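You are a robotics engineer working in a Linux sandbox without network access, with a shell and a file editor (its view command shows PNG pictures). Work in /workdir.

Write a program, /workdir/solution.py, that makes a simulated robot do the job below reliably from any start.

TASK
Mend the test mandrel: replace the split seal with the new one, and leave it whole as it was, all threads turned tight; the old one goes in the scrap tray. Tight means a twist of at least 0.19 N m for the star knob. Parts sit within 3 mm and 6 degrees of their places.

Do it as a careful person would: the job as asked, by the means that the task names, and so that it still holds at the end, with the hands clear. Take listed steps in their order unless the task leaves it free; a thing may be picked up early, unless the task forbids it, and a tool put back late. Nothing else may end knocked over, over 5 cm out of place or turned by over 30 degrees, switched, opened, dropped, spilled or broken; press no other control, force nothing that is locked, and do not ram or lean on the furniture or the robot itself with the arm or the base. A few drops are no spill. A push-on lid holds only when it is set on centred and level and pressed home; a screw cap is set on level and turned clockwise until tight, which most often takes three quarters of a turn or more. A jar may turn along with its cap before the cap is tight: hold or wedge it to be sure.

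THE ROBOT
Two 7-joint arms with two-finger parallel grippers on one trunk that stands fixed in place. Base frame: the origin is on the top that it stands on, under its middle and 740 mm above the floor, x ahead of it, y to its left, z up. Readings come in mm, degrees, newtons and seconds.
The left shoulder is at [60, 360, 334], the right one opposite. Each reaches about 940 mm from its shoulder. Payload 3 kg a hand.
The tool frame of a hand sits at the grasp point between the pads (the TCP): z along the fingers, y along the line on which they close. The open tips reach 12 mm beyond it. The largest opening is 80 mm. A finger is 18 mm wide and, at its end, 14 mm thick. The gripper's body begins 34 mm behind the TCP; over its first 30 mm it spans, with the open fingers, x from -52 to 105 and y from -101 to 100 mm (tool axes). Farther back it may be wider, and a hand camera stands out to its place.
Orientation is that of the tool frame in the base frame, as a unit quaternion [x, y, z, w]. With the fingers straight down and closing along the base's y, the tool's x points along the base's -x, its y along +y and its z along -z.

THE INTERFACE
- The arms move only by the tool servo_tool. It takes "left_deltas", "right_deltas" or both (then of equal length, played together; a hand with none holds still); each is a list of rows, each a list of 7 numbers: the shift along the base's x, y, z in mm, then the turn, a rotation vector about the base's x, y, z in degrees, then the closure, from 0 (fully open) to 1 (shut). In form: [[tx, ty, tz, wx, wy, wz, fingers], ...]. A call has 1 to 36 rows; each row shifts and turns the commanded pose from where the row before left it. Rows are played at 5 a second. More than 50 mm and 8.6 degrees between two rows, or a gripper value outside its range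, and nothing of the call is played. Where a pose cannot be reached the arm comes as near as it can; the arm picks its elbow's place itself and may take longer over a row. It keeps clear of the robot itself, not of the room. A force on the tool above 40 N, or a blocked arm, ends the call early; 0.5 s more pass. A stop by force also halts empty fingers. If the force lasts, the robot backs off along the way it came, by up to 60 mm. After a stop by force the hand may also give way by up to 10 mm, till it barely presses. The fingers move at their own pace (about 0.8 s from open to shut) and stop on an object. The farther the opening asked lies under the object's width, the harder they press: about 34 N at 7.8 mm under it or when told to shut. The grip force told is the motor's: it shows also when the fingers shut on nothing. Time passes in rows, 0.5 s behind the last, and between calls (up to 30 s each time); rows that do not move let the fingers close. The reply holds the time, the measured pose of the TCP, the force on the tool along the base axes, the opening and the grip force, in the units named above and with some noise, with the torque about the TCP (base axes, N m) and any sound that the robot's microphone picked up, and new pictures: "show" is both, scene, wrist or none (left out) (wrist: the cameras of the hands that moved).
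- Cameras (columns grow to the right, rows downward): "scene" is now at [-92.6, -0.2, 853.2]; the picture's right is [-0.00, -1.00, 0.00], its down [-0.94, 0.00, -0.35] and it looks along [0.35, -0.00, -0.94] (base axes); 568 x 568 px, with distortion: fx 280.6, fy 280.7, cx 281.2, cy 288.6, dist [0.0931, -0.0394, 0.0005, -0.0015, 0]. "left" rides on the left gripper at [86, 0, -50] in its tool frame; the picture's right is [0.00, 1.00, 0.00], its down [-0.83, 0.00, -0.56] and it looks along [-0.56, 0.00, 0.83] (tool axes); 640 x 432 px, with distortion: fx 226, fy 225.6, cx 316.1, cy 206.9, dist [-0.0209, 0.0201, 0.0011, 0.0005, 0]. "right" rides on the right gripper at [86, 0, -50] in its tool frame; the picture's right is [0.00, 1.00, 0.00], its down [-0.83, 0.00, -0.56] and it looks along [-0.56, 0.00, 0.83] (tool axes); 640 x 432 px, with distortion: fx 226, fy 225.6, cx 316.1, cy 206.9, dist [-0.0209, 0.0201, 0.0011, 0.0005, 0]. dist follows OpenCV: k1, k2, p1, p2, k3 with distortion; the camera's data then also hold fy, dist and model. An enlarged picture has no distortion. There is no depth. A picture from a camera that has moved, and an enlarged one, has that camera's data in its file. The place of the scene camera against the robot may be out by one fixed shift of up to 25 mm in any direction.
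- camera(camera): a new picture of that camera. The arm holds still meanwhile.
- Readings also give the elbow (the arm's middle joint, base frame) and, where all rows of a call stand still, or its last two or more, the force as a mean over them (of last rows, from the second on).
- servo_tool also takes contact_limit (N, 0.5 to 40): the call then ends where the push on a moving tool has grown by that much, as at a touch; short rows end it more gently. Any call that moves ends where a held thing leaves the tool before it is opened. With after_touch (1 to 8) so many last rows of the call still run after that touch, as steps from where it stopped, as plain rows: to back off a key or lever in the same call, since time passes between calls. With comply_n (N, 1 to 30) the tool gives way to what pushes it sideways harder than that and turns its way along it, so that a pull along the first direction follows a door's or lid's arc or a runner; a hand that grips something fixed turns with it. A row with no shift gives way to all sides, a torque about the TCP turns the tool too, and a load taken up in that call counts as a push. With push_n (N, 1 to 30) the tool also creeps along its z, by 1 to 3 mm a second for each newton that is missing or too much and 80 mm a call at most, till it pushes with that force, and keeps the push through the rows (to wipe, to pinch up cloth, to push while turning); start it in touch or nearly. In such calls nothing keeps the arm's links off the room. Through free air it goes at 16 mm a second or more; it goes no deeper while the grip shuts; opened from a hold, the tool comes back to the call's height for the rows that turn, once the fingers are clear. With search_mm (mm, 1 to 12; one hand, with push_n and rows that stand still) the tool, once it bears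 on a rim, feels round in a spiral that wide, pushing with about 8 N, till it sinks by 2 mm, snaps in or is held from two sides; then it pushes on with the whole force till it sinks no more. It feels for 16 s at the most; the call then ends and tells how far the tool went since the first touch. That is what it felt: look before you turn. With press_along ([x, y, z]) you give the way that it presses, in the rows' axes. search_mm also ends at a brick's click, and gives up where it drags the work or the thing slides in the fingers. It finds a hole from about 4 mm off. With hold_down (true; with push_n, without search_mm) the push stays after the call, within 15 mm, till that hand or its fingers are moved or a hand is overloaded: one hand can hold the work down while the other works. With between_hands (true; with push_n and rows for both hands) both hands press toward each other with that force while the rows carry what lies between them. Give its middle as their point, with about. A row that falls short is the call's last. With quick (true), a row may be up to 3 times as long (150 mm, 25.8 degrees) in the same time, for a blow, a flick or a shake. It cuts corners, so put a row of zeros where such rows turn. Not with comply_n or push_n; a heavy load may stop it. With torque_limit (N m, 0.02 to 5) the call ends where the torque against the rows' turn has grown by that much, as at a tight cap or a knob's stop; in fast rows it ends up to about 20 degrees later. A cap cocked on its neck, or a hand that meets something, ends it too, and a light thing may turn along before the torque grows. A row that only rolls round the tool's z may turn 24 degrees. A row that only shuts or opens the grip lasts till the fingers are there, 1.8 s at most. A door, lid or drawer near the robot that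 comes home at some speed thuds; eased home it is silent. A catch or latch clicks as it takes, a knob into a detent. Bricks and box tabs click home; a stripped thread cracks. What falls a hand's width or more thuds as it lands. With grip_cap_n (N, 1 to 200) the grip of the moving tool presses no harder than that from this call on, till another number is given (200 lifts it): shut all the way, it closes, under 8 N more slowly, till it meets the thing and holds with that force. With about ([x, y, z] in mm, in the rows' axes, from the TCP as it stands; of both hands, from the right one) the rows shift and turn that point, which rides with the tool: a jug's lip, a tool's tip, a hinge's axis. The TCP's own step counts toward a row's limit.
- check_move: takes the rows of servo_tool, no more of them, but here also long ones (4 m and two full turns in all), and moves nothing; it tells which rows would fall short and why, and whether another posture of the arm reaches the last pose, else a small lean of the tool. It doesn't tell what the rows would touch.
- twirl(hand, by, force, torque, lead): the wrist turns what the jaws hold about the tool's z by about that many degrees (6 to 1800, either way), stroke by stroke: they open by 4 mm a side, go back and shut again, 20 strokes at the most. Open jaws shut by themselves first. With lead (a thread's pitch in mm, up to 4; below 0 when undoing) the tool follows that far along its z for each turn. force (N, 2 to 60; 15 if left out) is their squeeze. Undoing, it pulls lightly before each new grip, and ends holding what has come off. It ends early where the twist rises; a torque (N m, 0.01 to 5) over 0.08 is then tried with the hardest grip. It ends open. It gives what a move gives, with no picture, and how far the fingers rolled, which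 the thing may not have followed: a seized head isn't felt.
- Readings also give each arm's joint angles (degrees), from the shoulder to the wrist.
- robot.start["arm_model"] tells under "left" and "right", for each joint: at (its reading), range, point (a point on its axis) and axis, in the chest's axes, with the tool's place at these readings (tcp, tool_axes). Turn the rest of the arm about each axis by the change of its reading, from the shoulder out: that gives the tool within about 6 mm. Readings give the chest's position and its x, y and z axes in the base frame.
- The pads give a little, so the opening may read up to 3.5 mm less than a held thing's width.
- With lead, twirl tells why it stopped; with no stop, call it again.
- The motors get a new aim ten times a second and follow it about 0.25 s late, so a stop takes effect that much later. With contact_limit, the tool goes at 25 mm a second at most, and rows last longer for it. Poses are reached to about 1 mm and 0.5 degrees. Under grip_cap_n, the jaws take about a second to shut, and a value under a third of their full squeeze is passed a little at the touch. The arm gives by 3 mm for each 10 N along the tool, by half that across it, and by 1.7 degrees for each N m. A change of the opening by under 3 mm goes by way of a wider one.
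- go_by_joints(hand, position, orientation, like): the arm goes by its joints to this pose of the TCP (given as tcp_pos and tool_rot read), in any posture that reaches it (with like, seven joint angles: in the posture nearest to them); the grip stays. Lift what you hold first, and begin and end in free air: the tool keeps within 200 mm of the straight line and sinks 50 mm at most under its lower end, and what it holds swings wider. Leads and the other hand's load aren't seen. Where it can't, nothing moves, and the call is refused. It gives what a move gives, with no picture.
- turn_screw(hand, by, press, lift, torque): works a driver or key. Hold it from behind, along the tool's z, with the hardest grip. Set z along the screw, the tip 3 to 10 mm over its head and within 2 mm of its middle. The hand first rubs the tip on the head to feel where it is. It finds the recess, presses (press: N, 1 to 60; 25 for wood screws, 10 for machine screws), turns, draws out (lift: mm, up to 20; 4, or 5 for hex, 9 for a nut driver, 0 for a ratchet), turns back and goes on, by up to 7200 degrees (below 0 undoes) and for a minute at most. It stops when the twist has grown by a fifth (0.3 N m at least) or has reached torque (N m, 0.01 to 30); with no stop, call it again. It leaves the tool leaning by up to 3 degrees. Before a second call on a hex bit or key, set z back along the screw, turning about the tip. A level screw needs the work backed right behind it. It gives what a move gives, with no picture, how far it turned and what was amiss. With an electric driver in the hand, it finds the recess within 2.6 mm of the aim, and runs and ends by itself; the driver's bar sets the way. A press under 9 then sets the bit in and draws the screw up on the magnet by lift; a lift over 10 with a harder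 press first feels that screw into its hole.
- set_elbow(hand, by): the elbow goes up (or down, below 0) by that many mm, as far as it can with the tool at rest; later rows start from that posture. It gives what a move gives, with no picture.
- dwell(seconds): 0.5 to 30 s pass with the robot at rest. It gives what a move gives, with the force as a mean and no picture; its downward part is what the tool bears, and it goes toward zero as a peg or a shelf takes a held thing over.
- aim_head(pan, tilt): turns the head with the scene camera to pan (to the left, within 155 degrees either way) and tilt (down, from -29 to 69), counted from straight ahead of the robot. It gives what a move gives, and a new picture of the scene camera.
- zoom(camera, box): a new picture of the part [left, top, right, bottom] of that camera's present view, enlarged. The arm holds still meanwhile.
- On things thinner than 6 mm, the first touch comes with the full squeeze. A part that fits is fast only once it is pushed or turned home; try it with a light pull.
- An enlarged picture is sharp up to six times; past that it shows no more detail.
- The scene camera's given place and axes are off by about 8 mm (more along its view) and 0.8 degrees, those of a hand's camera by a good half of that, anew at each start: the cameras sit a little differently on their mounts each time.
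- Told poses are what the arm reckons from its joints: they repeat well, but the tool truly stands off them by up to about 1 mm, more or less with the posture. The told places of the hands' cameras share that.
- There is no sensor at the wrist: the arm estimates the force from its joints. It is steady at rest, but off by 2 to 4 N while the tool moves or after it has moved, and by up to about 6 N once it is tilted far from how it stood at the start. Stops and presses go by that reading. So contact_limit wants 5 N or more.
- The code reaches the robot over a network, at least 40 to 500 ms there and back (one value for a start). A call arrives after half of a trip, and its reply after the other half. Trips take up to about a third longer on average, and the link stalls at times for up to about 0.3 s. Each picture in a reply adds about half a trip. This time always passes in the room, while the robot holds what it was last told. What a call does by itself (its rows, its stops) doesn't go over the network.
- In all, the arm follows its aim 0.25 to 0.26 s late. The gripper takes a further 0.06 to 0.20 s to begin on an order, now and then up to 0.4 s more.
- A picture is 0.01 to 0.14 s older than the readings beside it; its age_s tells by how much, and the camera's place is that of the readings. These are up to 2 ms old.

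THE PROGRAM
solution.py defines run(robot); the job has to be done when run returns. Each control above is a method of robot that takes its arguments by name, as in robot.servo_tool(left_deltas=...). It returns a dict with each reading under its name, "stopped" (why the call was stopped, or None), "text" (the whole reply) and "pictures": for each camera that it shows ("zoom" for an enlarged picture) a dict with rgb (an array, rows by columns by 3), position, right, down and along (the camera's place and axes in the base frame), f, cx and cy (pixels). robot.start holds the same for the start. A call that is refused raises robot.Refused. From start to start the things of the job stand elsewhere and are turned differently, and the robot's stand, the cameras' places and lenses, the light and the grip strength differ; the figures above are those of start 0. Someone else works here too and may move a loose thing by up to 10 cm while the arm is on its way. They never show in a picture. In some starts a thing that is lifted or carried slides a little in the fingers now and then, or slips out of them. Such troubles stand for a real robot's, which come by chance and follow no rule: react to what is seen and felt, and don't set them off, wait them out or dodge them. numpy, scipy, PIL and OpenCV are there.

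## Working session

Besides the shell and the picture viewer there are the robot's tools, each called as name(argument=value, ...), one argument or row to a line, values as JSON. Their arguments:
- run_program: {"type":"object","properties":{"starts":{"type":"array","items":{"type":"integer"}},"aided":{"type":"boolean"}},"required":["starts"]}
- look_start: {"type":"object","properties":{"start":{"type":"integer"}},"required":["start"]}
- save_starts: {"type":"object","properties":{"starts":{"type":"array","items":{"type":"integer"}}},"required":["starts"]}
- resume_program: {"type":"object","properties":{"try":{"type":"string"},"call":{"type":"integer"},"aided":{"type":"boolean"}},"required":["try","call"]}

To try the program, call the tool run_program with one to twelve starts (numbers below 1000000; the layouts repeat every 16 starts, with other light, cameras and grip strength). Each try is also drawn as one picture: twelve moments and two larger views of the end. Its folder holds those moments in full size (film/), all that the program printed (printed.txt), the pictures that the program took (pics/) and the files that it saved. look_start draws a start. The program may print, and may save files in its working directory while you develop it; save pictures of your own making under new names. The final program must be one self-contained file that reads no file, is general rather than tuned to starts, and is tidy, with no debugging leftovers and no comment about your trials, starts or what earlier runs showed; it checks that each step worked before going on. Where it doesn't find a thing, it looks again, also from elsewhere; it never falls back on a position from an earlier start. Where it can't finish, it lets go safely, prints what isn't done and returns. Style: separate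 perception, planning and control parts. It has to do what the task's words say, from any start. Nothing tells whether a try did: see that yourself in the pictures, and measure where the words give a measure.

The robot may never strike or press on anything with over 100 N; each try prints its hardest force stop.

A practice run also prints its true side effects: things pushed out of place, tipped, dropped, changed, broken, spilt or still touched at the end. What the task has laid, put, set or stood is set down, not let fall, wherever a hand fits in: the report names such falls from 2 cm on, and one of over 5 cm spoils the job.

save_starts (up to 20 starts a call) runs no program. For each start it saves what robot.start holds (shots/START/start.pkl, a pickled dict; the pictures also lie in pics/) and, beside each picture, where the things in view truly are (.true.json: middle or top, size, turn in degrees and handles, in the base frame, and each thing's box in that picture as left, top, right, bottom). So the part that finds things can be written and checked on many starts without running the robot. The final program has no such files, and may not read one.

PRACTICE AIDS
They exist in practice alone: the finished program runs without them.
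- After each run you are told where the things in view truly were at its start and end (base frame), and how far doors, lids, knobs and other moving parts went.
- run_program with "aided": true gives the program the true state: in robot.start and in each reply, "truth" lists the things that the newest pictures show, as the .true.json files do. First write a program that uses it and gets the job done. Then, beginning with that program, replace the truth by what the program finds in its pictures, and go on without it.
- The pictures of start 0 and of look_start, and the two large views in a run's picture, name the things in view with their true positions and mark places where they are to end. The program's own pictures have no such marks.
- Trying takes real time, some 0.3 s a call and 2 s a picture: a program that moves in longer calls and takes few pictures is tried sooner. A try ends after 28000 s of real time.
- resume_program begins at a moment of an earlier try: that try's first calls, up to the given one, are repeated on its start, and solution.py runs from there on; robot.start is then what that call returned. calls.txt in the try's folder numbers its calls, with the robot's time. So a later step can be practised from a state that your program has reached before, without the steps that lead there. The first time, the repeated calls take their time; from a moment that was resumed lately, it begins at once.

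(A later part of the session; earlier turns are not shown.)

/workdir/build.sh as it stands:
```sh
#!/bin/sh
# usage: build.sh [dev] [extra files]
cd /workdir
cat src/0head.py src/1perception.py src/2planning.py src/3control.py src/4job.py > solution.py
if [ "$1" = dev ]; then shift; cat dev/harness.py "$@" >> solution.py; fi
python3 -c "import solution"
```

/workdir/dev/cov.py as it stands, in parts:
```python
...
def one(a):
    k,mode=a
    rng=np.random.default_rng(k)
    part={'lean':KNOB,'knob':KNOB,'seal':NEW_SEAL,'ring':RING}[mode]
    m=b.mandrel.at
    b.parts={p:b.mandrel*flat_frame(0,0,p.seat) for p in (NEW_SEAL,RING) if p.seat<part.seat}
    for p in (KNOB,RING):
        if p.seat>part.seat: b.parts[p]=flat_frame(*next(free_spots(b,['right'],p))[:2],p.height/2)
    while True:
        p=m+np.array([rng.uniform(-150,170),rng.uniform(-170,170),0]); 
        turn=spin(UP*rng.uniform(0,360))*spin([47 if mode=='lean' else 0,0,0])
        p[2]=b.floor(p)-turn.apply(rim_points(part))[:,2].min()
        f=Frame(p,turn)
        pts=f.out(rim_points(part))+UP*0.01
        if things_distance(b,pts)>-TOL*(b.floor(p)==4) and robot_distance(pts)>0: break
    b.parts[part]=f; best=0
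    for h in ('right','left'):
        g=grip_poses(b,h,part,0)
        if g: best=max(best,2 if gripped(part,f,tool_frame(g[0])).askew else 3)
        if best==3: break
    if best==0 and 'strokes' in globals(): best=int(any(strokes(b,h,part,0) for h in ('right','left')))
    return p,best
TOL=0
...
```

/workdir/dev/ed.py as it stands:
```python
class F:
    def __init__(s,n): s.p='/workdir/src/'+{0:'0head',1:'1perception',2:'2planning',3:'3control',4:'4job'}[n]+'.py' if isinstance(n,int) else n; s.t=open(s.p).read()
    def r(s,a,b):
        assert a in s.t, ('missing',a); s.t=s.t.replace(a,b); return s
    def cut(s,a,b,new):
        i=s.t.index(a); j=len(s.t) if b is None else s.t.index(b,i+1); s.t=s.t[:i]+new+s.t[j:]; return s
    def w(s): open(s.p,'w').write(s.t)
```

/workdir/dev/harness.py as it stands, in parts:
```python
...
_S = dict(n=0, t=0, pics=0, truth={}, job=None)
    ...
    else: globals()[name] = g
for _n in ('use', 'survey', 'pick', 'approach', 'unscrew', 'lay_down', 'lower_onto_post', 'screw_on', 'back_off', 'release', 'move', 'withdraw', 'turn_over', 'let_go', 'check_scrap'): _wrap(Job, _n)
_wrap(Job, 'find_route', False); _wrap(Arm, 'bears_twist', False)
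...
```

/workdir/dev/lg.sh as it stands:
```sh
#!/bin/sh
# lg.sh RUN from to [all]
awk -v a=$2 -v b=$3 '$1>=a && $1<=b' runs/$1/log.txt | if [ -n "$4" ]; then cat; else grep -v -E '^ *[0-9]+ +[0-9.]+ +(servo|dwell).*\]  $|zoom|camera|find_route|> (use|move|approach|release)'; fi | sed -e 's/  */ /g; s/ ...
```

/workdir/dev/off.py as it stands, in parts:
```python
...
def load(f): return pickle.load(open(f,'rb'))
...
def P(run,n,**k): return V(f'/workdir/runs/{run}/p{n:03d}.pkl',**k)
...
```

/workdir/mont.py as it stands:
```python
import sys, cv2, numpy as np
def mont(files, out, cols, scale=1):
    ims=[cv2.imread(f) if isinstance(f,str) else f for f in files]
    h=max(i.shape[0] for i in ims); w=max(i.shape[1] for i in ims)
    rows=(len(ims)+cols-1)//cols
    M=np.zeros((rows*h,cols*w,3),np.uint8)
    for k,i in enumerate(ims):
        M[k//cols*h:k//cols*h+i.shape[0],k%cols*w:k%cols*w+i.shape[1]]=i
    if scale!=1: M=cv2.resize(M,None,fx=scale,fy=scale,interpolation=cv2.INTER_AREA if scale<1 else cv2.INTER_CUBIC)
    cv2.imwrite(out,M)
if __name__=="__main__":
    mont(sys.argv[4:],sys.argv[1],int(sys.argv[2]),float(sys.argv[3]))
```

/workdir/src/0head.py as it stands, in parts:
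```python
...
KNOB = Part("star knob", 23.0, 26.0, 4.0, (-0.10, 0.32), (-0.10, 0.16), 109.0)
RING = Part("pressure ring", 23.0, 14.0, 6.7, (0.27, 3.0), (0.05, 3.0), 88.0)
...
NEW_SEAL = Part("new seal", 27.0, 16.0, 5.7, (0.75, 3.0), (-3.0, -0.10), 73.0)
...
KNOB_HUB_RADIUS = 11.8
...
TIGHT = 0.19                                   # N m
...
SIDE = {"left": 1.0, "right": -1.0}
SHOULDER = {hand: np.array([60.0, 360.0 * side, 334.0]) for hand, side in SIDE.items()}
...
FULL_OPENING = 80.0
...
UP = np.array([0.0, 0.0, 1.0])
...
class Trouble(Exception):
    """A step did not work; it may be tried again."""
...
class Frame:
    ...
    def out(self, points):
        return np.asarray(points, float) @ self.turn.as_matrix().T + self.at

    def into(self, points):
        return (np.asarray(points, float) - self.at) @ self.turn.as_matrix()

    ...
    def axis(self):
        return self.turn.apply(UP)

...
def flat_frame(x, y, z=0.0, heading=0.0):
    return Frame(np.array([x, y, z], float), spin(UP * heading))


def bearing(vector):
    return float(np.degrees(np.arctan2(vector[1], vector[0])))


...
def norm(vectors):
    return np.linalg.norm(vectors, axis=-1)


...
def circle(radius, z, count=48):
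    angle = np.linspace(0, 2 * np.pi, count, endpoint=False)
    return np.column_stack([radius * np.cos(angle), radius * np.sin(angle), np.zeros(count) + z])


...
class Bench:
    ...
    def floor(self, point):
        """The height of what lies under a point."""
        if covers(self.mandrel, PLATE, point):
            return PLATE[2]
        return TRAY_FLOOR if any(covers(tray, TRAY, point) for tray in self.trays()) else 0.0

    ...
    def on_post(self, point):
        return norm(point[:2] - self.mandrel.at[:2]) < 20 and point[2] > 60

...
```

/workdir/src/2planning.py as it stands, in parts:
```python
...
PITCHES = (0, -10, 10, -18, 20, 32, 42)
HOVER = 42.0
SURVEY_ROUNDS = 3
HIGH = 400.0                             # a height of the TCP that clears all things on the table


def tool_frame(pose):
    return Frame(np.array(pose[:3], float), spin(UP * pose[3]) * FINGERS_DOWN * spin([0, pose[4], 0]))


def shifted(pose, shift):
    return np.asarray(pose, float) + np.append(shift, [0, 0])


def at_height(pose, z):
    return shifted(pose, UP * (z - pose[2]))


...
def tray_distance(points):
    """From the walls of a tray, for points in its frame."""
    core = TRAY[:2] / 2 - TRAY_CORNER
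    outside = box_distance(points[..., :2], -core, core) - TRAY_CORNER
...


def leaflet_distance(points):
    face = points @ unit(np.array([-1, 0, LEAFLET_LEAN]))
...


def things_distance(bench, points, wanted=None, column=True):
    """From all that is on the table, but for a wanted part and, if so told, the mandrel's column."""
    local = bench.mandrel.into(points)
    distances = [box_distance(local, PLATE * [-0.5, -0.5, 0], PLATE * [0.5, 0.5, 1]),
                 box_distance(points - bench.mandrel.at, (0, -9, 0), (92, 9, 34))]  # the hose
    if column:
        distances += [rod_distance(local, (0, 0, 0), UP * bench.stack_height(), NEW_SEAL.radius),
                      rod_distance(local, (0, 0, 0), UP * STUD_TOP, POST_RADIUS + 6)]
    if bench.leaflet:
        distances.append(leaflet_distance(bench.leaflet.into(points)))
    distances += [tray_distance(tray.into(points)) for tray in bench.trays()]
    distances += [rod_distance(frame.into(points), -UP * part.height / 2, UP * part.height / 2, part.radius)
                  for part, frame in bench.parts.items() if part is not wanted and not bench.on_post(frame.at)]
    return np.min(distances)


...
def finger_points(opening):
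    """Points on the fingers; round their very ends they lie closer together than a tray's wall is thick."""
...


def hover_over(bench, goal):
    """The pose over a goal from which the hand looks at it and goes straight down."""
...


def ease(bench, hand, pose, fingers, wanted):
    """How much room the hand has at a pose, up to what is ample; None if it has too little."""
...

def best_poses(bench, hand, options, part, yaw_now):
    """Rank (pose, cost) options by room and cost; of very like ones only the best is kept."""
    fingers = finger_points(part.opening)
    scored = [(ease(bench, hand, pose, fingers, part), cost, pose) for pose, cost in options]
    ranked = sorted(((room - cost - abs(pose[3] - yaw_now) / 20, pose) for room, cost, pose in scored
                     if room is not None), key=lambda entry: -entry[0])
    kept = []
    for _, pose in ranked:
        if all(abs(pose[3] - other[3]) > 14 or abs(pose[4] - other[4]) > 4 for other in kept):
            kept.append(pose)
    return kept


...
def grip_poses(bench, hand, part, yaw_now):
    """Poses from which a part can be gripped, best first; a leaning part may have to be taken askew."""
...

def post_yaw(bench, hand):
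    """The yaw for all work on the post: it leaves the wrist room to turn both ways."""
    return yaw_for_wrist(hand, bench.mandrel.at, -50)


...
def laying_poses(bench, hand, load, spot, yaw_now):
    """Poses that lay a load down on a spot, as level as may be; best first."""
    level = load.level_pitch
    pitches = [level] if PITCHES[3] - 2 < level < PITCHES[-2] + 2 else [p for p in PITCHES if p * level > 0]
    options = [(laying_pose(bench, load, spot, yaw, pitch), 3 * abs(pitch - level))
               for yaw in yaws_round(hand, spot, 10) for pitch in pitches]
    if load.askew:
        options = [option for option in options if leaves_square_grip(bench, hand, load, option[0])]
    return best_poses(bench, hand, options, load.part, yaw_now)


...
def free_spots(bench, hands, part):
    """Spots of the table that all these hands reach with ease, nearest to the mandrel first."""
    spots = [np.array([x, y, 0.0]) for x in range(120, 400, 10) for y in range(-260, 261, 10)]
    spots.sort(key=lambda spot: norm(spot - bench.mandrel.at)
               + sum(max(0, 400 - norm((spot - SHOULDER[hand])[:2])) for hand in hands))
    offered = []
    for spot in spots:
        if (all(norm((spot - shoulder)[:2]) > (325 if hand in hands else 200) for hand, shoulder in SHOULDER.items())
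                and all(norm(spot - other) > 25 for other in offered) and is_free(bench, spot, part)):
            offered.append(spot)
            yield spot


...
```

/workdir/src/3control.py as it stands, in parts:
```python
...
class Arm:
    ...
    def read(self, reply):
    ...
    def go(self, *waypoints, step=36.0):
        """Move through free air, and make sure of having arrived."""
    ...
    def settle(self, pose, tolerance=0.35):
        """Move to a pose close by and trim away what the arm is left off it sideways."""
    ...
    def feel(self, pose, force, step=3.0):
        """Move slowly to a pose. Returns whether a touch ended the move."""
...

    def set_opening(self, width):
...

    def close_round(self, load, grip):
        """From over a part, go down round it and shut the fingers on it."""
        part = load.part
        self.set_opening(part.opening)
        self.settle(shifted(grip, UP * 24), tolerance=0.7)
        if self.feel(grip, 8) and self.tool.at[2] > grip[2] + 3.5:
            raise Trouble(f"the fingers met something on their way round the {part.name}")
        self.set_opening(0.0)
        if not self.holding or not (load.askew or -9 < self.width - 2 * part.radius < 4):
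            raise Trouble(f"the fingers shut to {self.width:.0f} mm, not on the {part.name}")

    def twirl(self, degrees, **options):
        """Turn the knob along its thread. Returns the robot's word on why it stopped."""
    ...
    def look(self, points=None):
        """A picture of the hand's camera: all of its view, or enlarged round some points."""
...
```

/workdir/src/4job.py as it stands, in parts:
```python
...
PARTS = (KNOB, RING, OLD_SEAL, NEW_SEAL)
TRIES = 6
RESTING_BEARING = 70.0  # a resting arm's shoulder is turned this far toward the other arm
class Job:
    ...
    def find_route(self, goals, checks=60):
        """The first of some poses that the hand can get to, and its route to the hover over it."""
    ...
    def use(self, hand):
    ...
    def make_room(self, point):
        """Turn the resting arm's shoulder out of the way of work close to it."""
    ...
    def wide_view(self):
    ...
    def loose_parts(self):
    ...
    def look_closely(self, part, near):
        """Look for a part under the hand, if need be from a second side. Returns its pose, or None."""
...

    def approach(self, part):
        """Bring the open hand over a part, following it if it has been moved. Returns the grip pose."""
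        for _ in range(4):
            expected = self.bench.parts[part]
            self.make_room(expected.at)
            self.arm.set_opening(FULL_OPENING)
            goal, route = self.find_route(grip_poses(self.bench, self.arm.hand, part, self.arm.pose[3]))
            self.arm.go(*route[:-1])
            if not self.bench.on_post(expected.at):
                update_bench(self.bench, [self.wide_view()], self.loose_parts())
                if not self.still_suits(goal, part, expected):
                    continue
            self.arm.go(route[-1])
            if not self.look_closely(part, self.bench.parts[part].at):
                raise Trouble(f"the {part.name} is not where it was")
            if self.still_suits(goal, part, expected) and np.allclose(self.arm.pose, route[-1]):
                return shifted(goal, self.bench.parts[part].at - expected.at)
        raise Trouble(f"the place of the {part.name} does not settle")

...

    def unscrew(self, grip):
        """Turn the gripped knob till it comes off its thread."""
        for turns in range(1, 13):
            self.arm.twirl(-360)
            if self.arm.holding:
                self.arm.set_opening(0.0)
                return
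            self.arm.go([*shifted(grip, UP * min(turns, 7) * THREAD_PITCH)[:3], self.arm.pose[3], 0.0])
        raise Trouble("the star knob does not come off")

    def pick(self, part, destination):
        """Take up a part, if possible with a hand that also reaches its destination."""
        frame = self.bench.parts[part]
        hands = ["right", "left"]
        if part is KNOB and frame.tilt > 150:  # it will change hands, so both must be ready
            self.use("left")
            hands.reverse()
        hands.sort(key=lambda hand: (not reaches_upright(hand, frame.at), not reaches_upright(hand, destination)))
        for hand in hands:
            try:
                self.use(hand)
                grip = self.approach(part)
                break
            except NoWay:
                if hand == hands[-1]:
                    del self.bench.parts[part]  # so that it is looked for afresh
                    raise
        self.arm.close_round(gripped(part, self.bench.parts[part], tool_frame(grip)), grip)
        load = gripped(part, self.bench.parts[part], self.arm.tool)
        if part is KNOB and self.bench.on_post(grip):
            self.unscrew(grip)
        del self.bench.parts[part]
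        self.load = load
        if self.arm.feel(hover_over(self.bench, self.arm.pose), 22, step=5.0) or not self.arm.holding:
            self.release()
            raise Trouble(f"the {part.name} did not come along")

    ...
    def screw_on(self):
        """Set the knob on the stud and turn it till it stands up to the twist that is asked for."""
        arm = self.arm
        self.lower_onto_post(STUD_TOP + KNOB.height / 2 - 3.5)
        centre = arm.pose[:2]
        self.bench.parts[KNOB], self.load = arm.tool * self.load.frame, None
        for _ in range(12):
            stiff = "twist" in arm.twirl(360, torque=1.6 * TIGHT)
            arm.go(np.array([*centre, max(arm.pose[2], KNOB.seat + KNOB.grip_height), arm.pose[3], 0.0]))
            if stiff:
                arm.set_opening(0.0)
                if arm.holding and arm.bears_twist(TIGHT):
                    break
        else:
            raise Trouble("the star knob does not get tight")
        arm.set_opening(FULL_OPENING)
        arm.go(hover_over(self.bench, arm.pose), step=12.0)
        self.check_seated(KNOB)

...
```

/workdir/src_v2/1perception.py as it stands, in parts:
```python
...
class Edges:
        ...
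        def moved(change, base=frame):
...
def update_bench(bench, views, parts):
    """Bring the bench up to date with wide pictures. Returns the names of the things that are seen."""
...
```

View /workdir/pics/m.png

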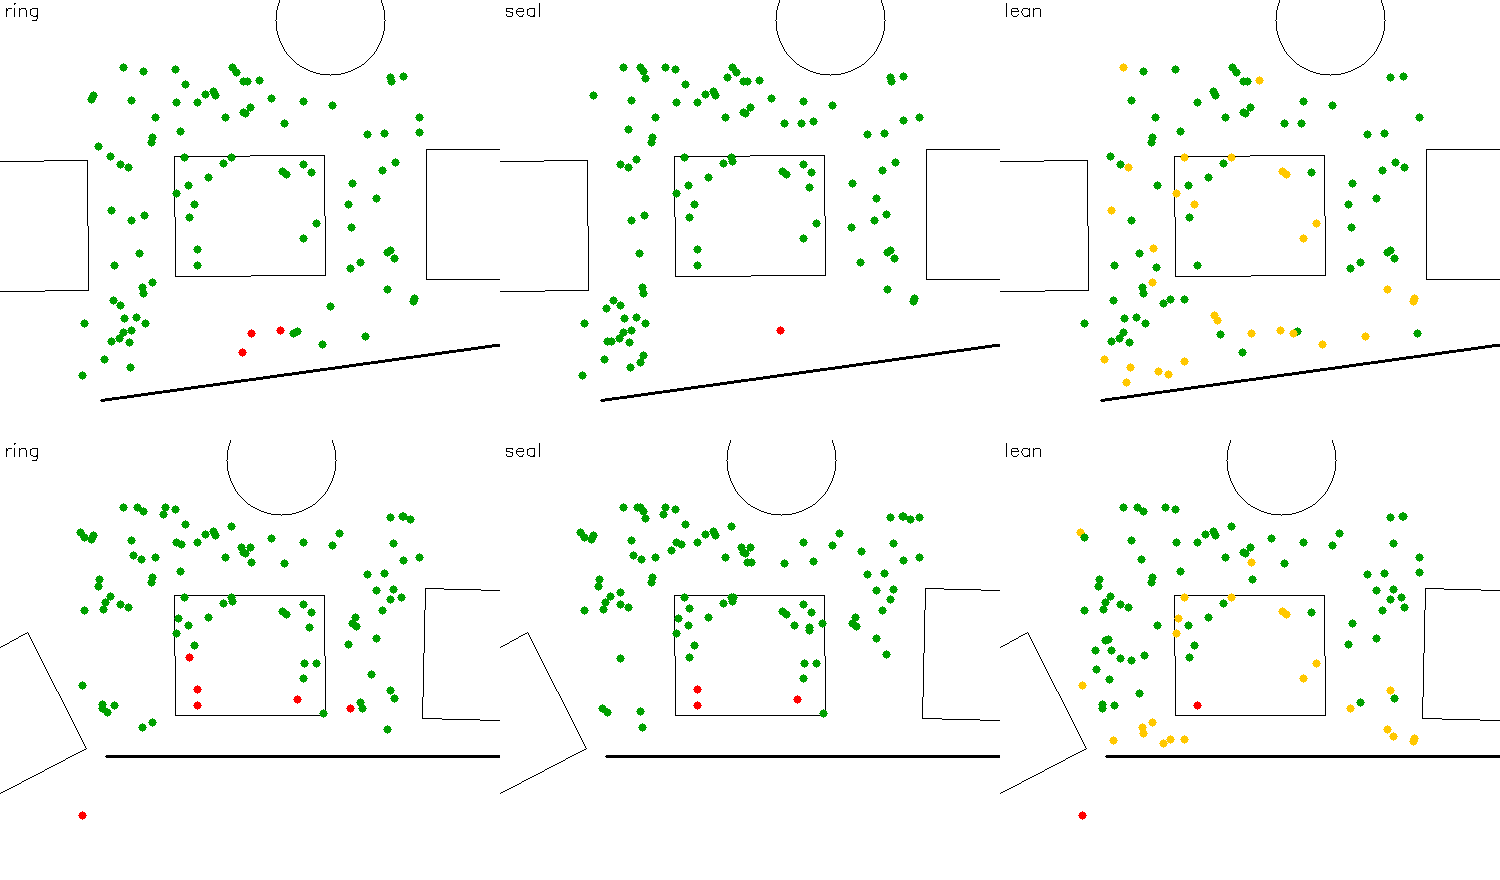

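```bash
cd /workdir; cat > /tmp/e.py <<'E'
exec(open('dev/ed.py').read())
f=F(2)
f.r('''HOVER = 42.0
''','''HOVER = 42.0
STROKE, STROKE_OPENING = 26.0, 28.0      # how far a finger slides a part, and the opening meanwhile
TRAY_DOUBT = 3.0                         # by how much the seen place of a tray may be off
''')
f.r("[tray_distance(tray.into(points)) for","[tray_distance(tray.into(points)) - TRAY_DOUBT for")
f.r('''def best_poses(bench, hand, options, part, yaw_now):''','''def best_poses(bench, hand, options, part, opening, yaw_now):''')
f.r('''    fingers = finger_points(part.opening)
    scored''','''    fingers = finger_points(opening)
    scored''')
f.r("best_poses(bench, hand, options, part, yaw_now)\n","best_poses(bench, hand, options, part, part.opening, yaw_now)\n")
f.r("best_poses(bench, hand, options, load.part, yaw_now)","best_poses(bench, hand, options, load.part, load.part.opening, yaw_now)")
f.r('''def post_yaw(''','''def stroke(frame, pose):
    """The slide that a finger at a pose gives a part: it draws it if it is in its hole, else pushes it."""
    tool = tool_frame(pose)
    across = tool.into(frame.at)[1]
    in_hole = abs(across) < STROKE_OPENING / 2 + 14
    return tool.turn.apply([0.0, np.copysign(STROKE, -across if in_hole else across), 0.0])


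def stroke_poses(bench, hand, part, yaw_now):
    """Poses from which one finger slides a hemmed-in part to where it can be gripped, best first.

    The finger stands behind the part or, leaned, dips its edge into the part's hole.
    """
    frame, options = bench.parts[part], []
    girth, grip = circle(part.radius, 0) + frame.at, frame.at + UP * part.grip_height
    gripping, stroking = finger_points(part.opening), finger_points(STROKE_OPENING)
    touches = [(pitch, -part.radius - STROKE_OPENING / 2 - 17, bench.floor(frame.at) + 3) for pitch in PITCHES]
    if part is not KNOB and abs(frame.axis[2]) > 0.99:
        touches += [(pitch, STROKE_OPENING / 2 + 7, frame.at[2] + part.height / 2 - 4)
                    for pitch in PITCHES if abs(pitch) > 15]
    for way in circle(1, 0, 24):
        gaps = [things_distance(bench, girth + way * length, part) for length in np.linspace(0, STROKE, 4)]
        grips = min(gaps[1:]) > min(gaps[0], 0) and sum(
            ease(bench, hand, np.append(grip + way * STROKE, [yaw, pitch]), gripping, part) is not None
            for yaw in yaws_round(hand, grip, 15) for pitch in (0, 20))
        for (pitch, ahead, z), turn in product(touches, range(-450, 451, 180)) if grips else ():
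            attitude = [bearing(way) + turn, pitch]
            edge = tool_frame([0, 0, 0, *attitude]).out([9 * np.sign(pitch), 0, 12])
            pose = np.append(np.append(frame.at[:2], z) + way * ahead - edge, attitude)
            if ease(bench, hand, shifted(pose, way * STROKE), stroking, part) is not None:
                options.append((pose, -grips))
    return best_poses(bench, hand, options, part, STROKE_OPENING, yaw_now)


def post_yaw(''')
f.r('''    spots.sort(key=lambda spot: norm(spot - bench.mandrel.at)
               + sum(max(0, 400 - norm((spot - SHOULDER[hand])[:2])) for hand in hands))
    offered = []
    for spot in spots:
''','''    offered = []
    for spot in sorted(spots, key=cost):
''')
f.r('''    """Spots of the table that all these hands reach with ease, nearest to the mandrel first."""
''','''    """Spots of the table that all these hands reach; first those near the mandrel and off the leaflet."""
    def cost(spot):
        cramped = bench.leaflet and max(0, 110 - leaflet_distance(bench.leaflet.into(spot)))
        folded = sum(max(0, 400 - norm((spot - SHOULDER[hand])[:2])) for hand in hands)
        return norm(spot - bench.mandrel.at) + folded + 1.5 * (cramped or 0)

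''')
f.w()
f=F(3)
f.r('''    def close_round(self, load, grip):
        """From over a part, go down round it and shut the fingers on it."""
        part = load.part
        self.set_opening(part.opening)
        self.settle(shifted(grip, UP * 24), tolerance=0.7)
        if self.feel(grip, 8) and self.tool.at[2] > grip[2] + 3.5:
            raise Trouble(f"the fingers met something on their way round the {part.name}")
''','''    def reach_down(self, pose, opening, allowance):
        """From over a pose, go straight down to it, or to a touch at most so far above it."""
        self.set_opening(opening)
        self.settle(shifted(pose, UP * 24), tolerance=0.7)
        if self.feel(pose, 8) and self.tool.at[2] > pose[2] + allowance:
            raise Trouble("the fingers met something on their way down")

    def close_round(self, load, grip):
        """From over a part, go down round it and shut the fingers on it."""
        part = load.part
        self.reach_down(grip, part.opening, 3.5)
''').w()
f=F(4)
f.cut('    def approach(self, part):','    def unscrew','''    def approach(self, part, plan, opening):
        """Bring the hand over a part, following it if it has been moved. Returns the pose to go down to."""
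        for _ in range(5):
            expected = self.bench.parts[part]
            self.make_room(expected.at)
            self.arm.set_opening(FULL_OPENING)
            goal, route = self.find_route(plan(self.bench, self.arm.hand, part, self.arm.pose[3]))
            self.arm.go(*route[:-1])
            if not self.bench.on_post(expected.at):
                update_bench(self.bench, [self.wide_view()], self.loose_parts())
                if not self.still_suits(goal, part, expected, opening):
                    continue
            self.arm.go(route[-1])
            if not self.look_closely(part, self.bench.parts[part].at):
                raise Trouble(f"the {part.name} is not where it was")
            if self.still_suits(goal, part, expected, opening) and np.allclose(self.arm.pose, route[-1]):
                return shifted(goal, self.bench.parts[part].at - expected.at)
        raise Trouble(f"the place of the {part.name} does not settle")

    def still_suits(self, goal, part, expected, opening):
        """Whether a pose that was planned at a part holds good after a new look."""
        seen = self.bench.parts[part]
        pose = shifted(goal, seen.at - expected.at)
        return (norm(seen.at - expected.at) < 6 and norm(seen.axis - expected.axis) < 0.2
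                and ease(self.bench, self.arm.hand, pose, finger_points(opening), part) is not None)

    def slide_clear(self, part):
        """Slide a hemmed-in part with one finger to where there is room to grip it."""
        arm = self.arm
        start = self.approach(part, stroke_poses, STROKE_OPENING)
        frame = self.bench.parts[part]
        arm.reach_down(start, STROKE_OPENING, 1.5)
        arm.feel(shifted(arm.pose, stroke(frame, start)), 10)
        arm.go(hover_over(self.bench, arm.pose), step=12.0)
        arm.set_opening(FULL_OPENING)
        if not self.look_closely(part, frame.at + stroke(frame, start) * 0.9):
            raise Trouble(f"the {part.name} did not slide along")

    def get_at(self, part, hands):
        """Bring the first hand that can over a part, which is slid clear if need be. Returns the grip pose."""
        for plan, hand in product((grip_poses, stroke_poses), hands):
            if plan(self.bench, hand, part, 0.0):
                with suppress(NoWay):
                    self.use(hand)
                    if plan is stroke_poses:
                        self.slide_clear(part)
                    return self.approach(part, grip_poses, part.opening)
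        del self.bench.parts[part]  # so that it is looked for afresh
        raise Trouble(f"no hand gets at the {part.name}")

''')
f.cut('        for hand in hands:\n            try:','        self.arm.close_round','        grip = self.get_at(part, hands)\n')
f.cut('        centre = arm.pose[:2]\n','            if stiff:','''        knob = self.bench.parts[KNOB] = arm.aim * self.load.frame
        self.load = None
        square = np.append(knob.at + UP * KNOB.grip_height, [arm.pose[3], 0.0])
        if norm(square - arm.pose) > 2:  # the wrist must turn about the knob's own axis
            arm.set_opening(KNOB.opening)
            arm.settle(square)
        for _ in range(12):
            stiff = "twist" in arm.twirl(360, torque=1.6 * TIGHT)
            if arm.width < 2 * KNOB_HUB_RADIUS:
                del self.bench.parts[KNOB]
                raise Trouble("the star knob has come off the stud")
            arm.go(np.array([*knob.at[:2], max(arm.pose[2], KNOB.seat + KNOB.grip_height), arm.pose[3], 0.0]))
''')
f.r("TRIES = 6","TRIES = 8")
f.w()
F('dev/harness.py').r("'let_go', 'check_scrap'","'let_go', 'check_scrap', 'slide_clear'").w()
F('dev/cov.py').r("if best==0 and 'strokes' in globals(): best=int(any(strokes(","if best==0: best=int(any(stroke_poses(").r("TOL=0","TOL=3").r("-TOL*(b.floor(p)==4)","-TOL*(b.floor(p)!=15)").w()
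E
python3 /tmp/e.py; ./build.sh dev; cat > /tmp/a.py <<'E'
exec(open('dev/off.py').read())
for p in (-18,20,32): print(p,tool_frame([0,0,0,0,p]).out([[9,0,12],[-9,0,12]]))
for run,n,part,f in (('023_start24',129,NEW_SEAL,None),('023_start11',124,NEW_SEAL,None),('023_start29',129,NEW_SEAL,None),('022_start30',69,NEW_SEAL,None),('022_start26',68,NEW_SEAL,None),('023_start17',81,RING,flat_frame(286,43.4,7))):
    v=P(run,n); b=v.bench
    if f: b.parts[part]=f
    print(run,[next(free_spots(b,[h],KNOB)) for h in SIDE])
    for h in SIDE:
        t=time.time(); g=grip_poses(b,h,part,0); s=stroke_poses(b,h,part,0); print('  ',h,len(g),len(s),round(time.time()-t,1))
        for p in s[:3]: print('     ',p,stroke(b.parts[part],p))
E
python3 /tmp/a.py
```

```text
-18 [[ -4.85   0.   -14.19]
 [ 12.27   0.    -8.63]]
20 [[-12.56   0.    -8.2 ]
 [  4.35   0.   -14.35]]
32 [[-13.99   0.    -5.41]
 [  1.27   0.   -14.95]]
023_start24 [array([ 220., -140.,    0.]), array([120., 100.,   0.])]
   left 0 8 0.5
      [201.14 172.94  24.2  -60.    20.  ] [22.52 13.    0.  ]
      [200.2  166.62  24.2  -75.    20.  ] [25.11  6.73  0.  ]
      [200.4  179.29  24.2  -45.    20.  ] [18.38 18.38 -0.  ]
   right 0 23 2.4
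      [200.19 179.5   24.63 135.   -18.  ] [18.38 18.38  0.  ]
      [198.05 185.23  24.2  -30.    20.  ] [13.   22.52 -0.  ]
      [197.79 185.38  24.63 150.   -18.  ] [13.   22.52 -0.  ]
023_start11 [array([ 120., -140.,    0.]), array([310., 150.,   0.])]
   left 0 0 0.2
   right 0 20 2.1
      [ 99.27 166.19  24.63  75.   -18.  ] [25.11 -6.73  0.  ]
      [105.7  190.17  24.19  75.    20.  ] [25.11 -6.73  0.  ]
      [ 94.22 162.35  24.63  60.   -18.  ] [ 22.52 -13.     0.  ]
023_start29 [array([260., -40.,   0.]), array([260., -40.,   0.])]
   left 0 0 0.2
   right 15 12 2.0
      [231.72 309.4   24.2  255.    20.  ] [25.11 -6.73  0.  ]
      [238.41 321.    24.2   45.    20.  ] [ 18.38 -18.38   0.  ]
      [238.14 320.55  24.63 105.   -18.  ] [25.11  6.73  0.  ]
022_start30 [array([200., -90.,   0.]), array([190., 160.,   0.])]
   left 2 15 0.5
      [292.3  271.25  24.22  30.    20.  ] [ 13.   -22.52  -0.  ]
      [294.65 277.19  24.22  45.    20.  ] [ 18.38 -18.38   0.  ]
      [283.48 262.16  24.22  -0.    20.  ] [ -0. -26.   0.]
   right 31 32 2.0
      [283.48 262.16  24.22  -0.    20.  ] [ -0. -26.   0.]
      [277.62 259.62  24.22 -15.    20.  ] [ -6.73 -25.11   0.  ]
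      [288.49 266.12  24.22  15.    20.  ] [  6.73 -25.11   0.  ]
022_start26 [array([180., -90.,   0.]), array([250., -90.,   0.])]
   left 3 0 0.3
   right 32 24 2.0
      [258.64 291.    24.27  15.    20.  ] [  6.73 -25.11   0.  ]
      [262.45 296.13  24.27  30.    20.  ] [ 13.   -22.52  -0.  ]
      [264.8  302.07  24.27  45.    20.  ] [ 18.38 -18.38   0.  ]
023_start17 [array([200., -40.,   0.]), array([230., -40.,   0.])]
   left 0 0 1.6
   right 0 0 2.0
```

```bash
cd /workdir; cat > /tmp/e.py <<'E'
exec(open('dev/ed.py').read())
f=F(2)
f.r('''    tips = 12 * np.cos(np.radians(pitch)) + 9 * abs(np.sin(np.radians(pitch)))
    return np.array([point[0], point[1], max(point[2], bench.floor(point) + tips + 1.5), yaw, pitch])''','''    return np.array([*point[:2], max(point[2], bench.floor(point) + tip_depth(pitch) + 1.5), yaw, pitch])''')
f.r('''def grip_pose(''','''def tip_depth(pitch):
    """How far the lowest edge of a finger is under the TCP."""
    return 12 * np.cos(np.radians(pitch)) + 9 * abs(np.sin(np.radians(pitch)))


def grip_pose(''')
f.r('''            edge = tool_frame([0, 0, 0, *attitude]).out([9 * np.sign(pitch), 0, 12])
            pose = np.append(np.append(frame.at[:2], z) + way * ahead - edge, attitude)
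''','''            wedge = tool_frame([0, 0, 0, *attitude]).out([-pitch / 5, 0, 12])  # the middle of what dips
            pose = at_height(np.append(frame.at + way * ahead - wedge, attitude), z + tip_depth(pitch))
''').w()
E
python3 /tmp/e.py; cat > /tmp/b.py <<'E'
exec(open('dev/off.py').read())
b=P('023_start17',81).bench; part=RING; b.parts[part]=frame=flat_frame(286,43.4,7); hand='right'
girth, grip = circle(part.radius, 0) + frame.at, frame.at + UP * part.grip_height
for way in circle(1,0,24):
    gaps = [things_distance(b, girth + way * length, part) for length in np.linspace(0, STROKE, 4)]
    print(round(bearing(way)),np.array(gaps),[sum(ease(b, hand, np.append(grip + way * STROKE, [yaw, pitch]), finger_points(53), part) is not None for yaw in yaws_round(hand, grip, 15)) for pitch in PITCHES])
print(stroke_poses(b,hand,part,0))
E
python3 /tmp/b.py
```

```text
0 [ 5.02  5.87  9.02 14.08] [0, 0, 0, 0, 0, 0, 0]
15 [5.02 3.61 4.95 8.61] [0, 0, 0, 0, 0, 0, 0]
30 [5.02 1.47 1.11 2.61] [0, 0, 0, 0, 0, 0, 0]
45 [ 5.02 -0.32 -2.48 -1.86] [0, 0, 0, 0, 0, 0, 0]
60 [ 5.02 -1.7  -5.24 -7.  ] [0, 0, 0, 0, 0, 0, 0]
75 [ 5.02 -2.62 -7.   -7.  ] [0, 0, 0, 0, 0, 0, 0]
90 [ 5.02 -3.45 -7.   -7.  ] [0, 0, 0, 0, 0, 0, 0]
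105 [ 5.02 -3.35 -7.   -7.  ] [0, 0, 0, 0, 0, 0, 0]
120 [ 5.02 -2.48 -7.   -7.  ] [0, 0, 0, 0, 0, 0, 0]
135 [ 5.02 -1.11 -7.   -7.  ] [0, 0, 0, 0, 0, 0, 0]
150 [ 5.02 -0.23 -7.   -7.  ] [0, 0, 0, 0, 0, 0, 0]
165 [ 5.02 -1.09 -7.   -7.  ] [0, 0, 0, 0, 0, 0, 0]
180 [ 5.02 -1.37 -7.   -7.  ] [0, 0, 0, 0, 0, 0, 0]
-165 [ 5.02 -1.07 -7.   -7.  ] [0, 0, 0, 0, 0, 0, 0]
-150 [ 5.02 -0.19 -7.   -7.  ] [0, 0, 0, 0, 0, 0, 0]
-135 [ 5.02  1.19 -4.91 -7.  ] [0, 0, 0, 0, 0, 0, 0]
-120 [ 5.02  2.99 -1.31 -5.61] [0, 0, 0, 0, 0, 1, 0]
-105 [5.02 5.09 2.88 0.67] [0, 0, 2, 0, 0, 0, 0]
-90 [5.02 7.33 7.37 7.4 ] [1, 1, 2, 0, 1, 0, 0]
-75 [ 5.02  9.57 11.85 14.13] [1, 0, 0, 0, 0, 0, 0]
-60 [ 5.02 11.66 16.02 20.39] [0, 0, 1, 0, 0, 0, 0]
-45 [ 5.02 11.42 18.6  24.35] [0, 0, 0, 0, 0, 0, 0]
-30 [ 5.02  9.91 16.04 21.42] [0, 0, 0, 0, 0, 0, 0]
-15 [ 5.02  8.07 12.79 18.92] [0, 0, 0, 0, 0, 0, 0]
[array([286.35,  22.4 ,  24.35,  -0.  ,  20.  ]), array([285.65,  22.4 ,  24.35, 180.  ,  20.  ])]
```

```bash
cd /workdir; cat > dev/xp.py <<'E'

_gp = grip_poses
def grip_poses(bench, hand, part, yaw_now):
    g = _gp(bench, hand, part, yaw_now)
    if part is KNOB and bench.parts[part].tilt < 3:
        want = [20, 10, -10, -18][int(abs(_S['job'].robot.start['right_tcp_pos'][0]) * 10) % 4]
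        g.sort(key=lambda p: p[4] != want)
    return g
E
./build.sh dev dev/xp.py
```

```text
(no output)
```

run_program(
  starts=[24,11,8,27,17,30],
  aided=true,
)

```text
start 24: the program ran to its end; ended at 940 s after 297 calls; force stops 0; side effects: none; picture: runs/024_start24/film.png
truly, at the start (base frame, mm): distance sleeve middle [195.0, -20.0, 45.0], turned -90.0 degrees; backing ring middle [195.0, -20.0, 60.0], turned -90.0 degrees; seal middle [177.0, 173.0, 12.0], turned 152.0 degrees; pressure ring middle [195.0, -20.0, 88.0], turned -90.0 degrees; star knob middle [195.0, -20.0, 109.0], turned -90.0 degrees; split seal middle [195.0, -20.0, 73.0], turned -90.0 degrees; scrap top [195.0, -270.0, 4.0], turned -90.0 degrees; mandrel leaflet middle [465.0, 21.0, 133.0], turned -86.0 degrees
truly, at the end (base frame, mm): distance sleeve middle [195.0, -20.0, 45.0], turned -90.0 degrees; backing ring middle [195.0, -20.0, 60.0], turned -90.0 degrees; seal middle [195.0, -20.0, 73.0], turned -80.0 degrees; pressure ring middle [195.0, -20.0, 88.0], turned -65.0 degrees; star knob middle [195.0, -20.0, 109.0], turned 60.0 degrees; split seal middle [198.0, -267.0, 12.0], turned -102.0 degrees; scrap top [195.0, -270.0, 4.0], turned -90.0 degrees; mandrel leaflet middle [465.0, 21.0, 133.0], turned -86.0 degrees
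Trouble: no hand gets at the new seal.
The mandrel is mended.
calls 297 t 938.0 real 875

start 11: the program ran to its end; ended at 742 s after 234 calls; force stops 0; side effects: none; picture: runs/024_start11/film.png
truly, at the start (base frame, mm): seal middle [81.0, 184.0, 12.0], turned -112.0 degrees; pressure ring middle [195.0, -20.0, 88.0], turned -90.0 degrees; star knob middle [195.0, -20.0, 109.0], turned -90.0 degrees; split seal middle [195.0, -20.0, 73.0], turned -90.0 degrees; scrap top [195.0, -270.0, 4.0], turned -90.0 degrees; mandrel leaflet middle [453.0, -133.0, 133.0], turned -101.0 degrees
truly, at the end (base frame, mm): seal middle [195.0, -20.0, 73.0], turned -43.0 degrees; pressure ring middle [195.0, -20.0, 88.0], turned 49.0 degrees; star knob middle [195.0, -20.0, 109.0], turned 53.0 degrees; split seal middle [194.0, -275.0, 12.0], turned -106.0 degrees; scrap top [195.0, -271.0, 4.0], turned -90.0 degrees; mandrel leaflet middle [453.0, -133.0, 133.0], turned -101.0 degrees
Trouble: the star knob did not go down on the post.
The mandrel is mended.
calls 234 t 741.0 real 705

start 8: the program ran to its end; ended at 911 s after 286 calls; force stops 2, the hardest at 40 N; side effects: none; picture: runs/024_start8/film.png
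truly, at the start (base frame, mm): seal middle [176.0, 174.0, 12.0], turned 152.0 degrees; pressure ring middle [195.0, -20.0, 88.0], turned -90.0 degrees; star knob middle [195.0, -20.0, 109.0], turned -90.0 degrees; split seal middle [195.0, -20.0, 73.0], turned -90.0 degrees; scrap top [195.0, -270.0, 4.0], turned -90.0 degrees; mandrel leaflet middle [465.0, 21.0, 133.0], turned -86.0 degrees; scrap tray middle [195.0, -270.0, 11.0], turned -90.0 degrees
truly, at the end (base frame, mm): seal middle [195.0, -20.0, 73.0], turned -80.0 degrees; pressure ring middle [195.0, -20.0, 88.0], turned -90.0 degrees; star knob middle [195.0, -20.0, 108.0], turned 109.0 degrees; split seal middle [193.0, -271.0, 12.0], turned -112.0 degrees; scrap top [195.0, -270.0, 4.0], turned -90.0 degrees; mandrel leaflet middle [465.0, 21.0, 133.0], turned -86.0 degrees
Trouble: the new seal did not come along.
The mandrel is mended.
calls 286 t 909.3 real 884

start 27: the program ran to its end; ended at 774 s after 243 calls; force stops 0; side effects: none; picture: runs/024_start27/film.png
truly, at the start (base frame, mm): seal middle [81.0, 184.0, 12.0], turned -112.0 degrees; pressure ring middle [195.0, -20.0, 88.0], turned -90.0 degrees; star knob middle [195.0, -20.0, 109.0], turned -90.0 degrees; split seal middle [195.0, -20.0, 73.0], turned -90.0 degrees; scrap top [195.0, -270.0, 4.0], turned -90.0 degrees; mandrel leaflet middle [453.0, -133.0, 133.0], turned -101.0 degrees
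truly, at the end (base frame, mm): seal middle [195.0, -20.0, 73.0], turned -46.0 degrees; pressure ring middle [195.0, -20.0, 88.0], turned -85.0 degrees; star knob middle [195.0, -20.0, 109.0], turned 42.0 degrees; split seal middle [197.0, -274.0, 12.0], turned -112.0 degrees; scrap top [195.0, -271.0, 4.0], turned -90.0 degrees; mandrel leaflet middle [453.0, -133.0, 133.0], turned -101.0 degrees
The mandrel is mended.
calls 243 t 772.4 real 741

start 17: the program ran to its end; ended at 743 s after 245 calls; force stops 0; side effects: none; picture: runs/024_start17/film.png
truly, at the start (base frame, mm): distance sleeve middle [195.0, 80.0, 45.0], turned -90.0 degrees; backing ring middle [195.0, 80.0, 60.0], turned -90.0 degrees; seal middle [63.0, 134.0, 8.0], turned -10.0 degrees; pressure ring middle [195.0, 80.0, 88.0], turned -90.0 degrees; star knob middle [195.0, 80.0, 109.0], turned -90.0 degrees; split seal middle [195.0, 80.0, 73.0], turned -90.0 degrees; mandrel leaflet middle [447.0, 11.0, 133.0], turned -98.0 degrees; seal tray middle [205.0, 320.0, 11.0], turned -90.0 degrees
truly, at the end (base frame, mm): seal middle [195.0, 80.0, 73.0], turned 103.0 degrees; pressure ring middle [195.0, 80.0, 88.0], turned 15.0 degrees; star knob middle [195.0, 80.0, 109.0], turned 51.0 degrees; split seal middle [187.0, -187.0, 12.0], turned -110.0 degrees; scrap top [192.0, -183.0, 4.0], turned -95.0 degrees; mandrel leaflet middle [447.0, 11.0, 133.0], turned -98.0 degrees; scrap tray middle [192.0, -183.0, 11.0], turned -95.0 degrees
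Trouble: the right arm was stopped: stopped in row 14 (right hand): the held thing left the tool; the commanded pose is now the measured one.
The mandrel is mended.
calls 245 t 742.0 real 722

start 30: the program ran to its end; ended at 788 s after 259 calls; force stops 0; side effects: none; picture: runs/024_start30/film.png
truly, at the start (base frame, mm): seal middle [269.0, 283.0, 12.0], turned 115.0 degrees; pressure ring middle [195.0, 30.0, 88.0], turned -90.0 degrees; star knob middle [195.0, 30.0, 109.0], turned -90.0 degrees; split seal middle [195.0, 30.0, 73.0], turned -90.0 degrees; scrap top [195.0, -220.0, 4.0], turned -90.0 degrees; mandrel leaflet middle [478.0, -31.0, 133.0], turned -91.0 degrees; seal tray middle [268.0, 251.0, 11.0], turned -53.0 degrees
truly, at the end (base frame, mm): seal middle [195.0, 30.0, 73.0], turned -125.0 degrees; pressure ring middle [195.0, 30.0, 88.0], turned -96.0 degrees; star knob middle [195.0, 30.0, 109.0], turned -31.0 degrees; split seal middle [195.0, -218.0, 12.0], turned -109.0 degrees; scrap top [195.0, -220.0, 4.0], turned -90.0 degrees; mandrel leaflet middle [478.0, -31.0, 133.0], turned -91.0 degrees; scrap tray middle [195.0, -220.0, 11.0], turned -90.0 degrees
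Trouble: the star knob did not come along.
The mandrel is mended.
calls 259 t 786.7 real 699
```

```bash
cd /workdir; cat > dev/ar.sh <<'E'
#!/bin/sh
# ar.sh RUN PATTERN before after [all]
n=$(grep -E "$2" runs/$1/log.txt | head -${K:-1} | tail -1 | awk '{print $1}')
dev/lg.sh $1 $((n-$3)) $((n+$4)) $5 | grep -v -E "find_(tray|leaflet|part|route)|camera|> use|! (move|pick|approach)"
E
chmod +x dev/ar.sh; echo 24; W=200 dev/ar.sh 024_start24 "> slide_clear" 0 22; echo 8; W=200 dev/ar.sh 024_start8 "did not come" 22 2 all
```

```text
24
 118 445.4 > slide_clear (new seal)
 123 453.3 = fit_lying (new seal) (<[176.4 173.4 12. ] tilt 0.0 head -4>, 0.99) TRUE [177.0, 173.0, 12.0] tilt 0
 123 453.3 = approach (new seal, function, 28.00) [187.2 191.4 30.3 -30. 20. ] TRUE [177.0, 173.0, 12.0] tilt 0
 131 466.4 = fit_lying (new seal) (<[189.8 192.6 12. ] tilt 0.0 head -4>, 0.99) TRUE [190.0, 192.0, 12.0] tilt 0
 134 471.0 > withdraw ()
 137 480.3 go_by r 0 {'like': [55.0, 0.0, 0.0, 90.0, 0.0, 90.0, 0.0]} [377.8 94.1 525.4] [55.1 -0.1 0.2] F [-0.2 -0.9 4.2] Tz -0.09 w 79.9 0.0 q [60 0 -5 90 0 90 0] 
 139 486.4 go_by r 0 {'like': [70.0, 0.0, -70.0, 58.0, 0.0, 122.0, 0.0]} [512.5 -360. 716.5] [0.1 -0.1 0.1] F [0.5 -0.2 1.3] Tz -0.06 w 79.9 0.1 q [60 0 -60 58 0 122 0] 
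 140 489.3 go_by l 0 {'like': [55.0, 0.0, 0.0, 90.0, 0.0, 90.0, 0.0]} [377.9 -95.1 525.9] [-54.9 0.1 0.4] F [0.6 0.1 0.3] Tz 0.07 w 79.9 0.0 q [79 0 -24 90 0 90 0] 
8
 126 450.9 = fit_lying (new seal) (<[176.7 173.4 12. ] tilt 0.0 head -1>, 0.98) TRUE [176.0, 174.0, 12.0] tilt 0
 126 450.9 = approach (new seal, function, 28.00) [187.5 191.5 30.4 -30. 20. ] TRUE [176.0, 174.0, 12.0] tilt 0
 127 453.0 servo r 1 [188.5 189.4 72.4] [-29.9 20.2 0.1] F [1.2 0.5 -0.2] Tz -0.14 w 28.3 0.1 q [82 28 -7 124 47 32 65] 
 128 454.2 servo r 2 [187.9 190.8 54.2] [-29.9 20.2 0.1] F [0.2 -0.5 0.9] Tz -0.15 w 28.3 0.1 q [82 30 -6 122 48 30 63] 
 129 455.3 servo r 1 [186.5 190.8 54.4] [-29.9 20.2 0.1] F [0.3 0.4 0.6] Tz -0.08 w 28.3 0.0 q [82 30 -6 122 48 30 63] 
 130 456.4 servo r 1 [188.1 191.7 54.2] [-29.9 20.1 -0. ] F [1.7 0.9 1.2] Tz -0.03 w 28.3 0.1 q [82 31 -6 122 48 31 63] 
 131 459.0 servo r 9 {'cl': 8} [187.9 190.9 29.8] [-29.9 20.2 0.1] F [1.6 0.8 0.4] Tz 0.05 w 28.3 0.0 q [80 34 -4 121 50 29 61] 
 132 461.6 servo r 9 {'cl': 10} [200.5 214. 30.9] [-29.9 20.1 -0. ] F [-0.1 0.5 4.1] Tz -0.16 w 28.3 0.3 q [82 37 -7 116 49 32 63] 
 133 463.3 servo r 4 [199.4 213.4 71.6] [-29.9 20.1 -0. ] F [-0.2 0.8 1. ] Tz -0.12 w 28.3 0.0 q [83 31 -9 118 46 34 66] 
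 134 464.9 servo r 1 [199.8 213.5 71.6] [-29.9 20.2 0.1] F [-0.2 0.6 0.3] Tz -0.19 w 80.1 0.1 q [83 31 -9 118 46 34 66] 
 135 464.9 = fit_lying (new seal) (<[190. 192.5 12. ] tilt 0.0 head -3>, 0.98) TRUE [190.0, 193.0, 12.0] tilt 0
 135 464.9 > approach (new seal, function, 61.00)
 137 469.3 servo r 8 [189.6 192.8 144.3] [-3.1 -0.1 -0.2] F [0.1 1.3 0.8] Tz -0.17 w 80.1 0.1 q [94 20 -17 123 9 38 74] 
 139 472.6 servo r 3 [189.6 193.2 58.5] [-3.3 -0. -0.2] F [1.2 2. 1.4] Tz 0.02 w 80.1 0.1 q [92 31 -14 122 15 29 70] 
 140 472.6 = fit_lying (new seal) (<[190.4 192.2 12. ] tilt 0.0 head 10>, 0.98) TRUE [190.0, 193.0, 12.0] tilt 0
 140 472.6 = approach (new seal, function, 61.00) [190.4 192.2 17.7 -3.2 0. ] TRUE [190.0, 193.0, 12.0] tilt 0
 141 474.4 servo r 1 [189.6 193. 58.8] [-3.2 -0. -0.2] F [1.2 2.3 1.4] Tz 0.06 w 60.9 0.0 q [92 31 -14 122 15 29 70] 
 142 475.7 servo r 2 [189.9 192.5 41.3] [-3.3 -0. -0.2] F [0.1 1.7 1.4] Tz -0.01 w 60.9 0.1 q [92 33 -14 122 16 27 69] 
 143 478.1 servo r 8 {'cl': 8} [189.9 192.7 16.9] [-3.3 -0. -0.2] F [0.1 0.5 1.4] Tz 0.05 w 60.9 0.0 q [90 36 -12 120 17 25 68] 
 144 479.9 servo r 1 [189.9 192.7 17. ] [-3.3 -0. -0.1] F [-0.2 0.5 1.6] Tz 0.04 w 52.8 30.1 q [90 36 -12 120 17 25 68] 
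 145 482.3 servo r 9 {'cl': 22} [189.8 191.7 48.9] [-3.3 0. 0. ] F [0.1 0.2 0.8] Tz -0.06 w 0.0 23.6 q [91 32 -14 122 15 28 69] stopped in row 9 (right hand): the held thing left the tool; the command
 145 482.3 > release ()
 146 483.9 servo r 1 [189.7 191.8 49.2] [-3.3 -0. -0.1] F [0.4 0.6 0.9] Tz -0.09 w 60.9 0.0 q [91 32 -14 122 15 28 69] 
 147 485.6 servo r 4 [189.8 191.4 90.8] [-3.2 0. 0. ] F [0.4 1.9 0.4] Tz -0.19 w 60.9 0.1 q [93 26 -15 123 13 32 71] 
 148 486.8 servo r 1 [189.8 191.5 90.7] [-3.2 0. 0. ] F [-0.3 1.8 -0.2] Tz -0.17 w 79.8 0.1 q [93 26 -15 123 13 32 71] 
 148 486.8 > back_off ()
 149 488.1 dwell r 0 {'seconds': 0.5} [189.8 191.5 90.7] [-3.2 0. 0. ] F [-0.4 2.1 0.1] Tz -0.17 w 79.8 0.1 q [93 26 -15 123 13 32 71] 
 150 490.2 servo r 6 [189.4 191.4 132.6] [-3.2 0. 0. ] F [-0.1 0.5 1.9] Tz -0.09 w 79.8 0.0 q [94 21 -17 124 10 36 73] 
 150 490.2 > move (new seal, method)
```

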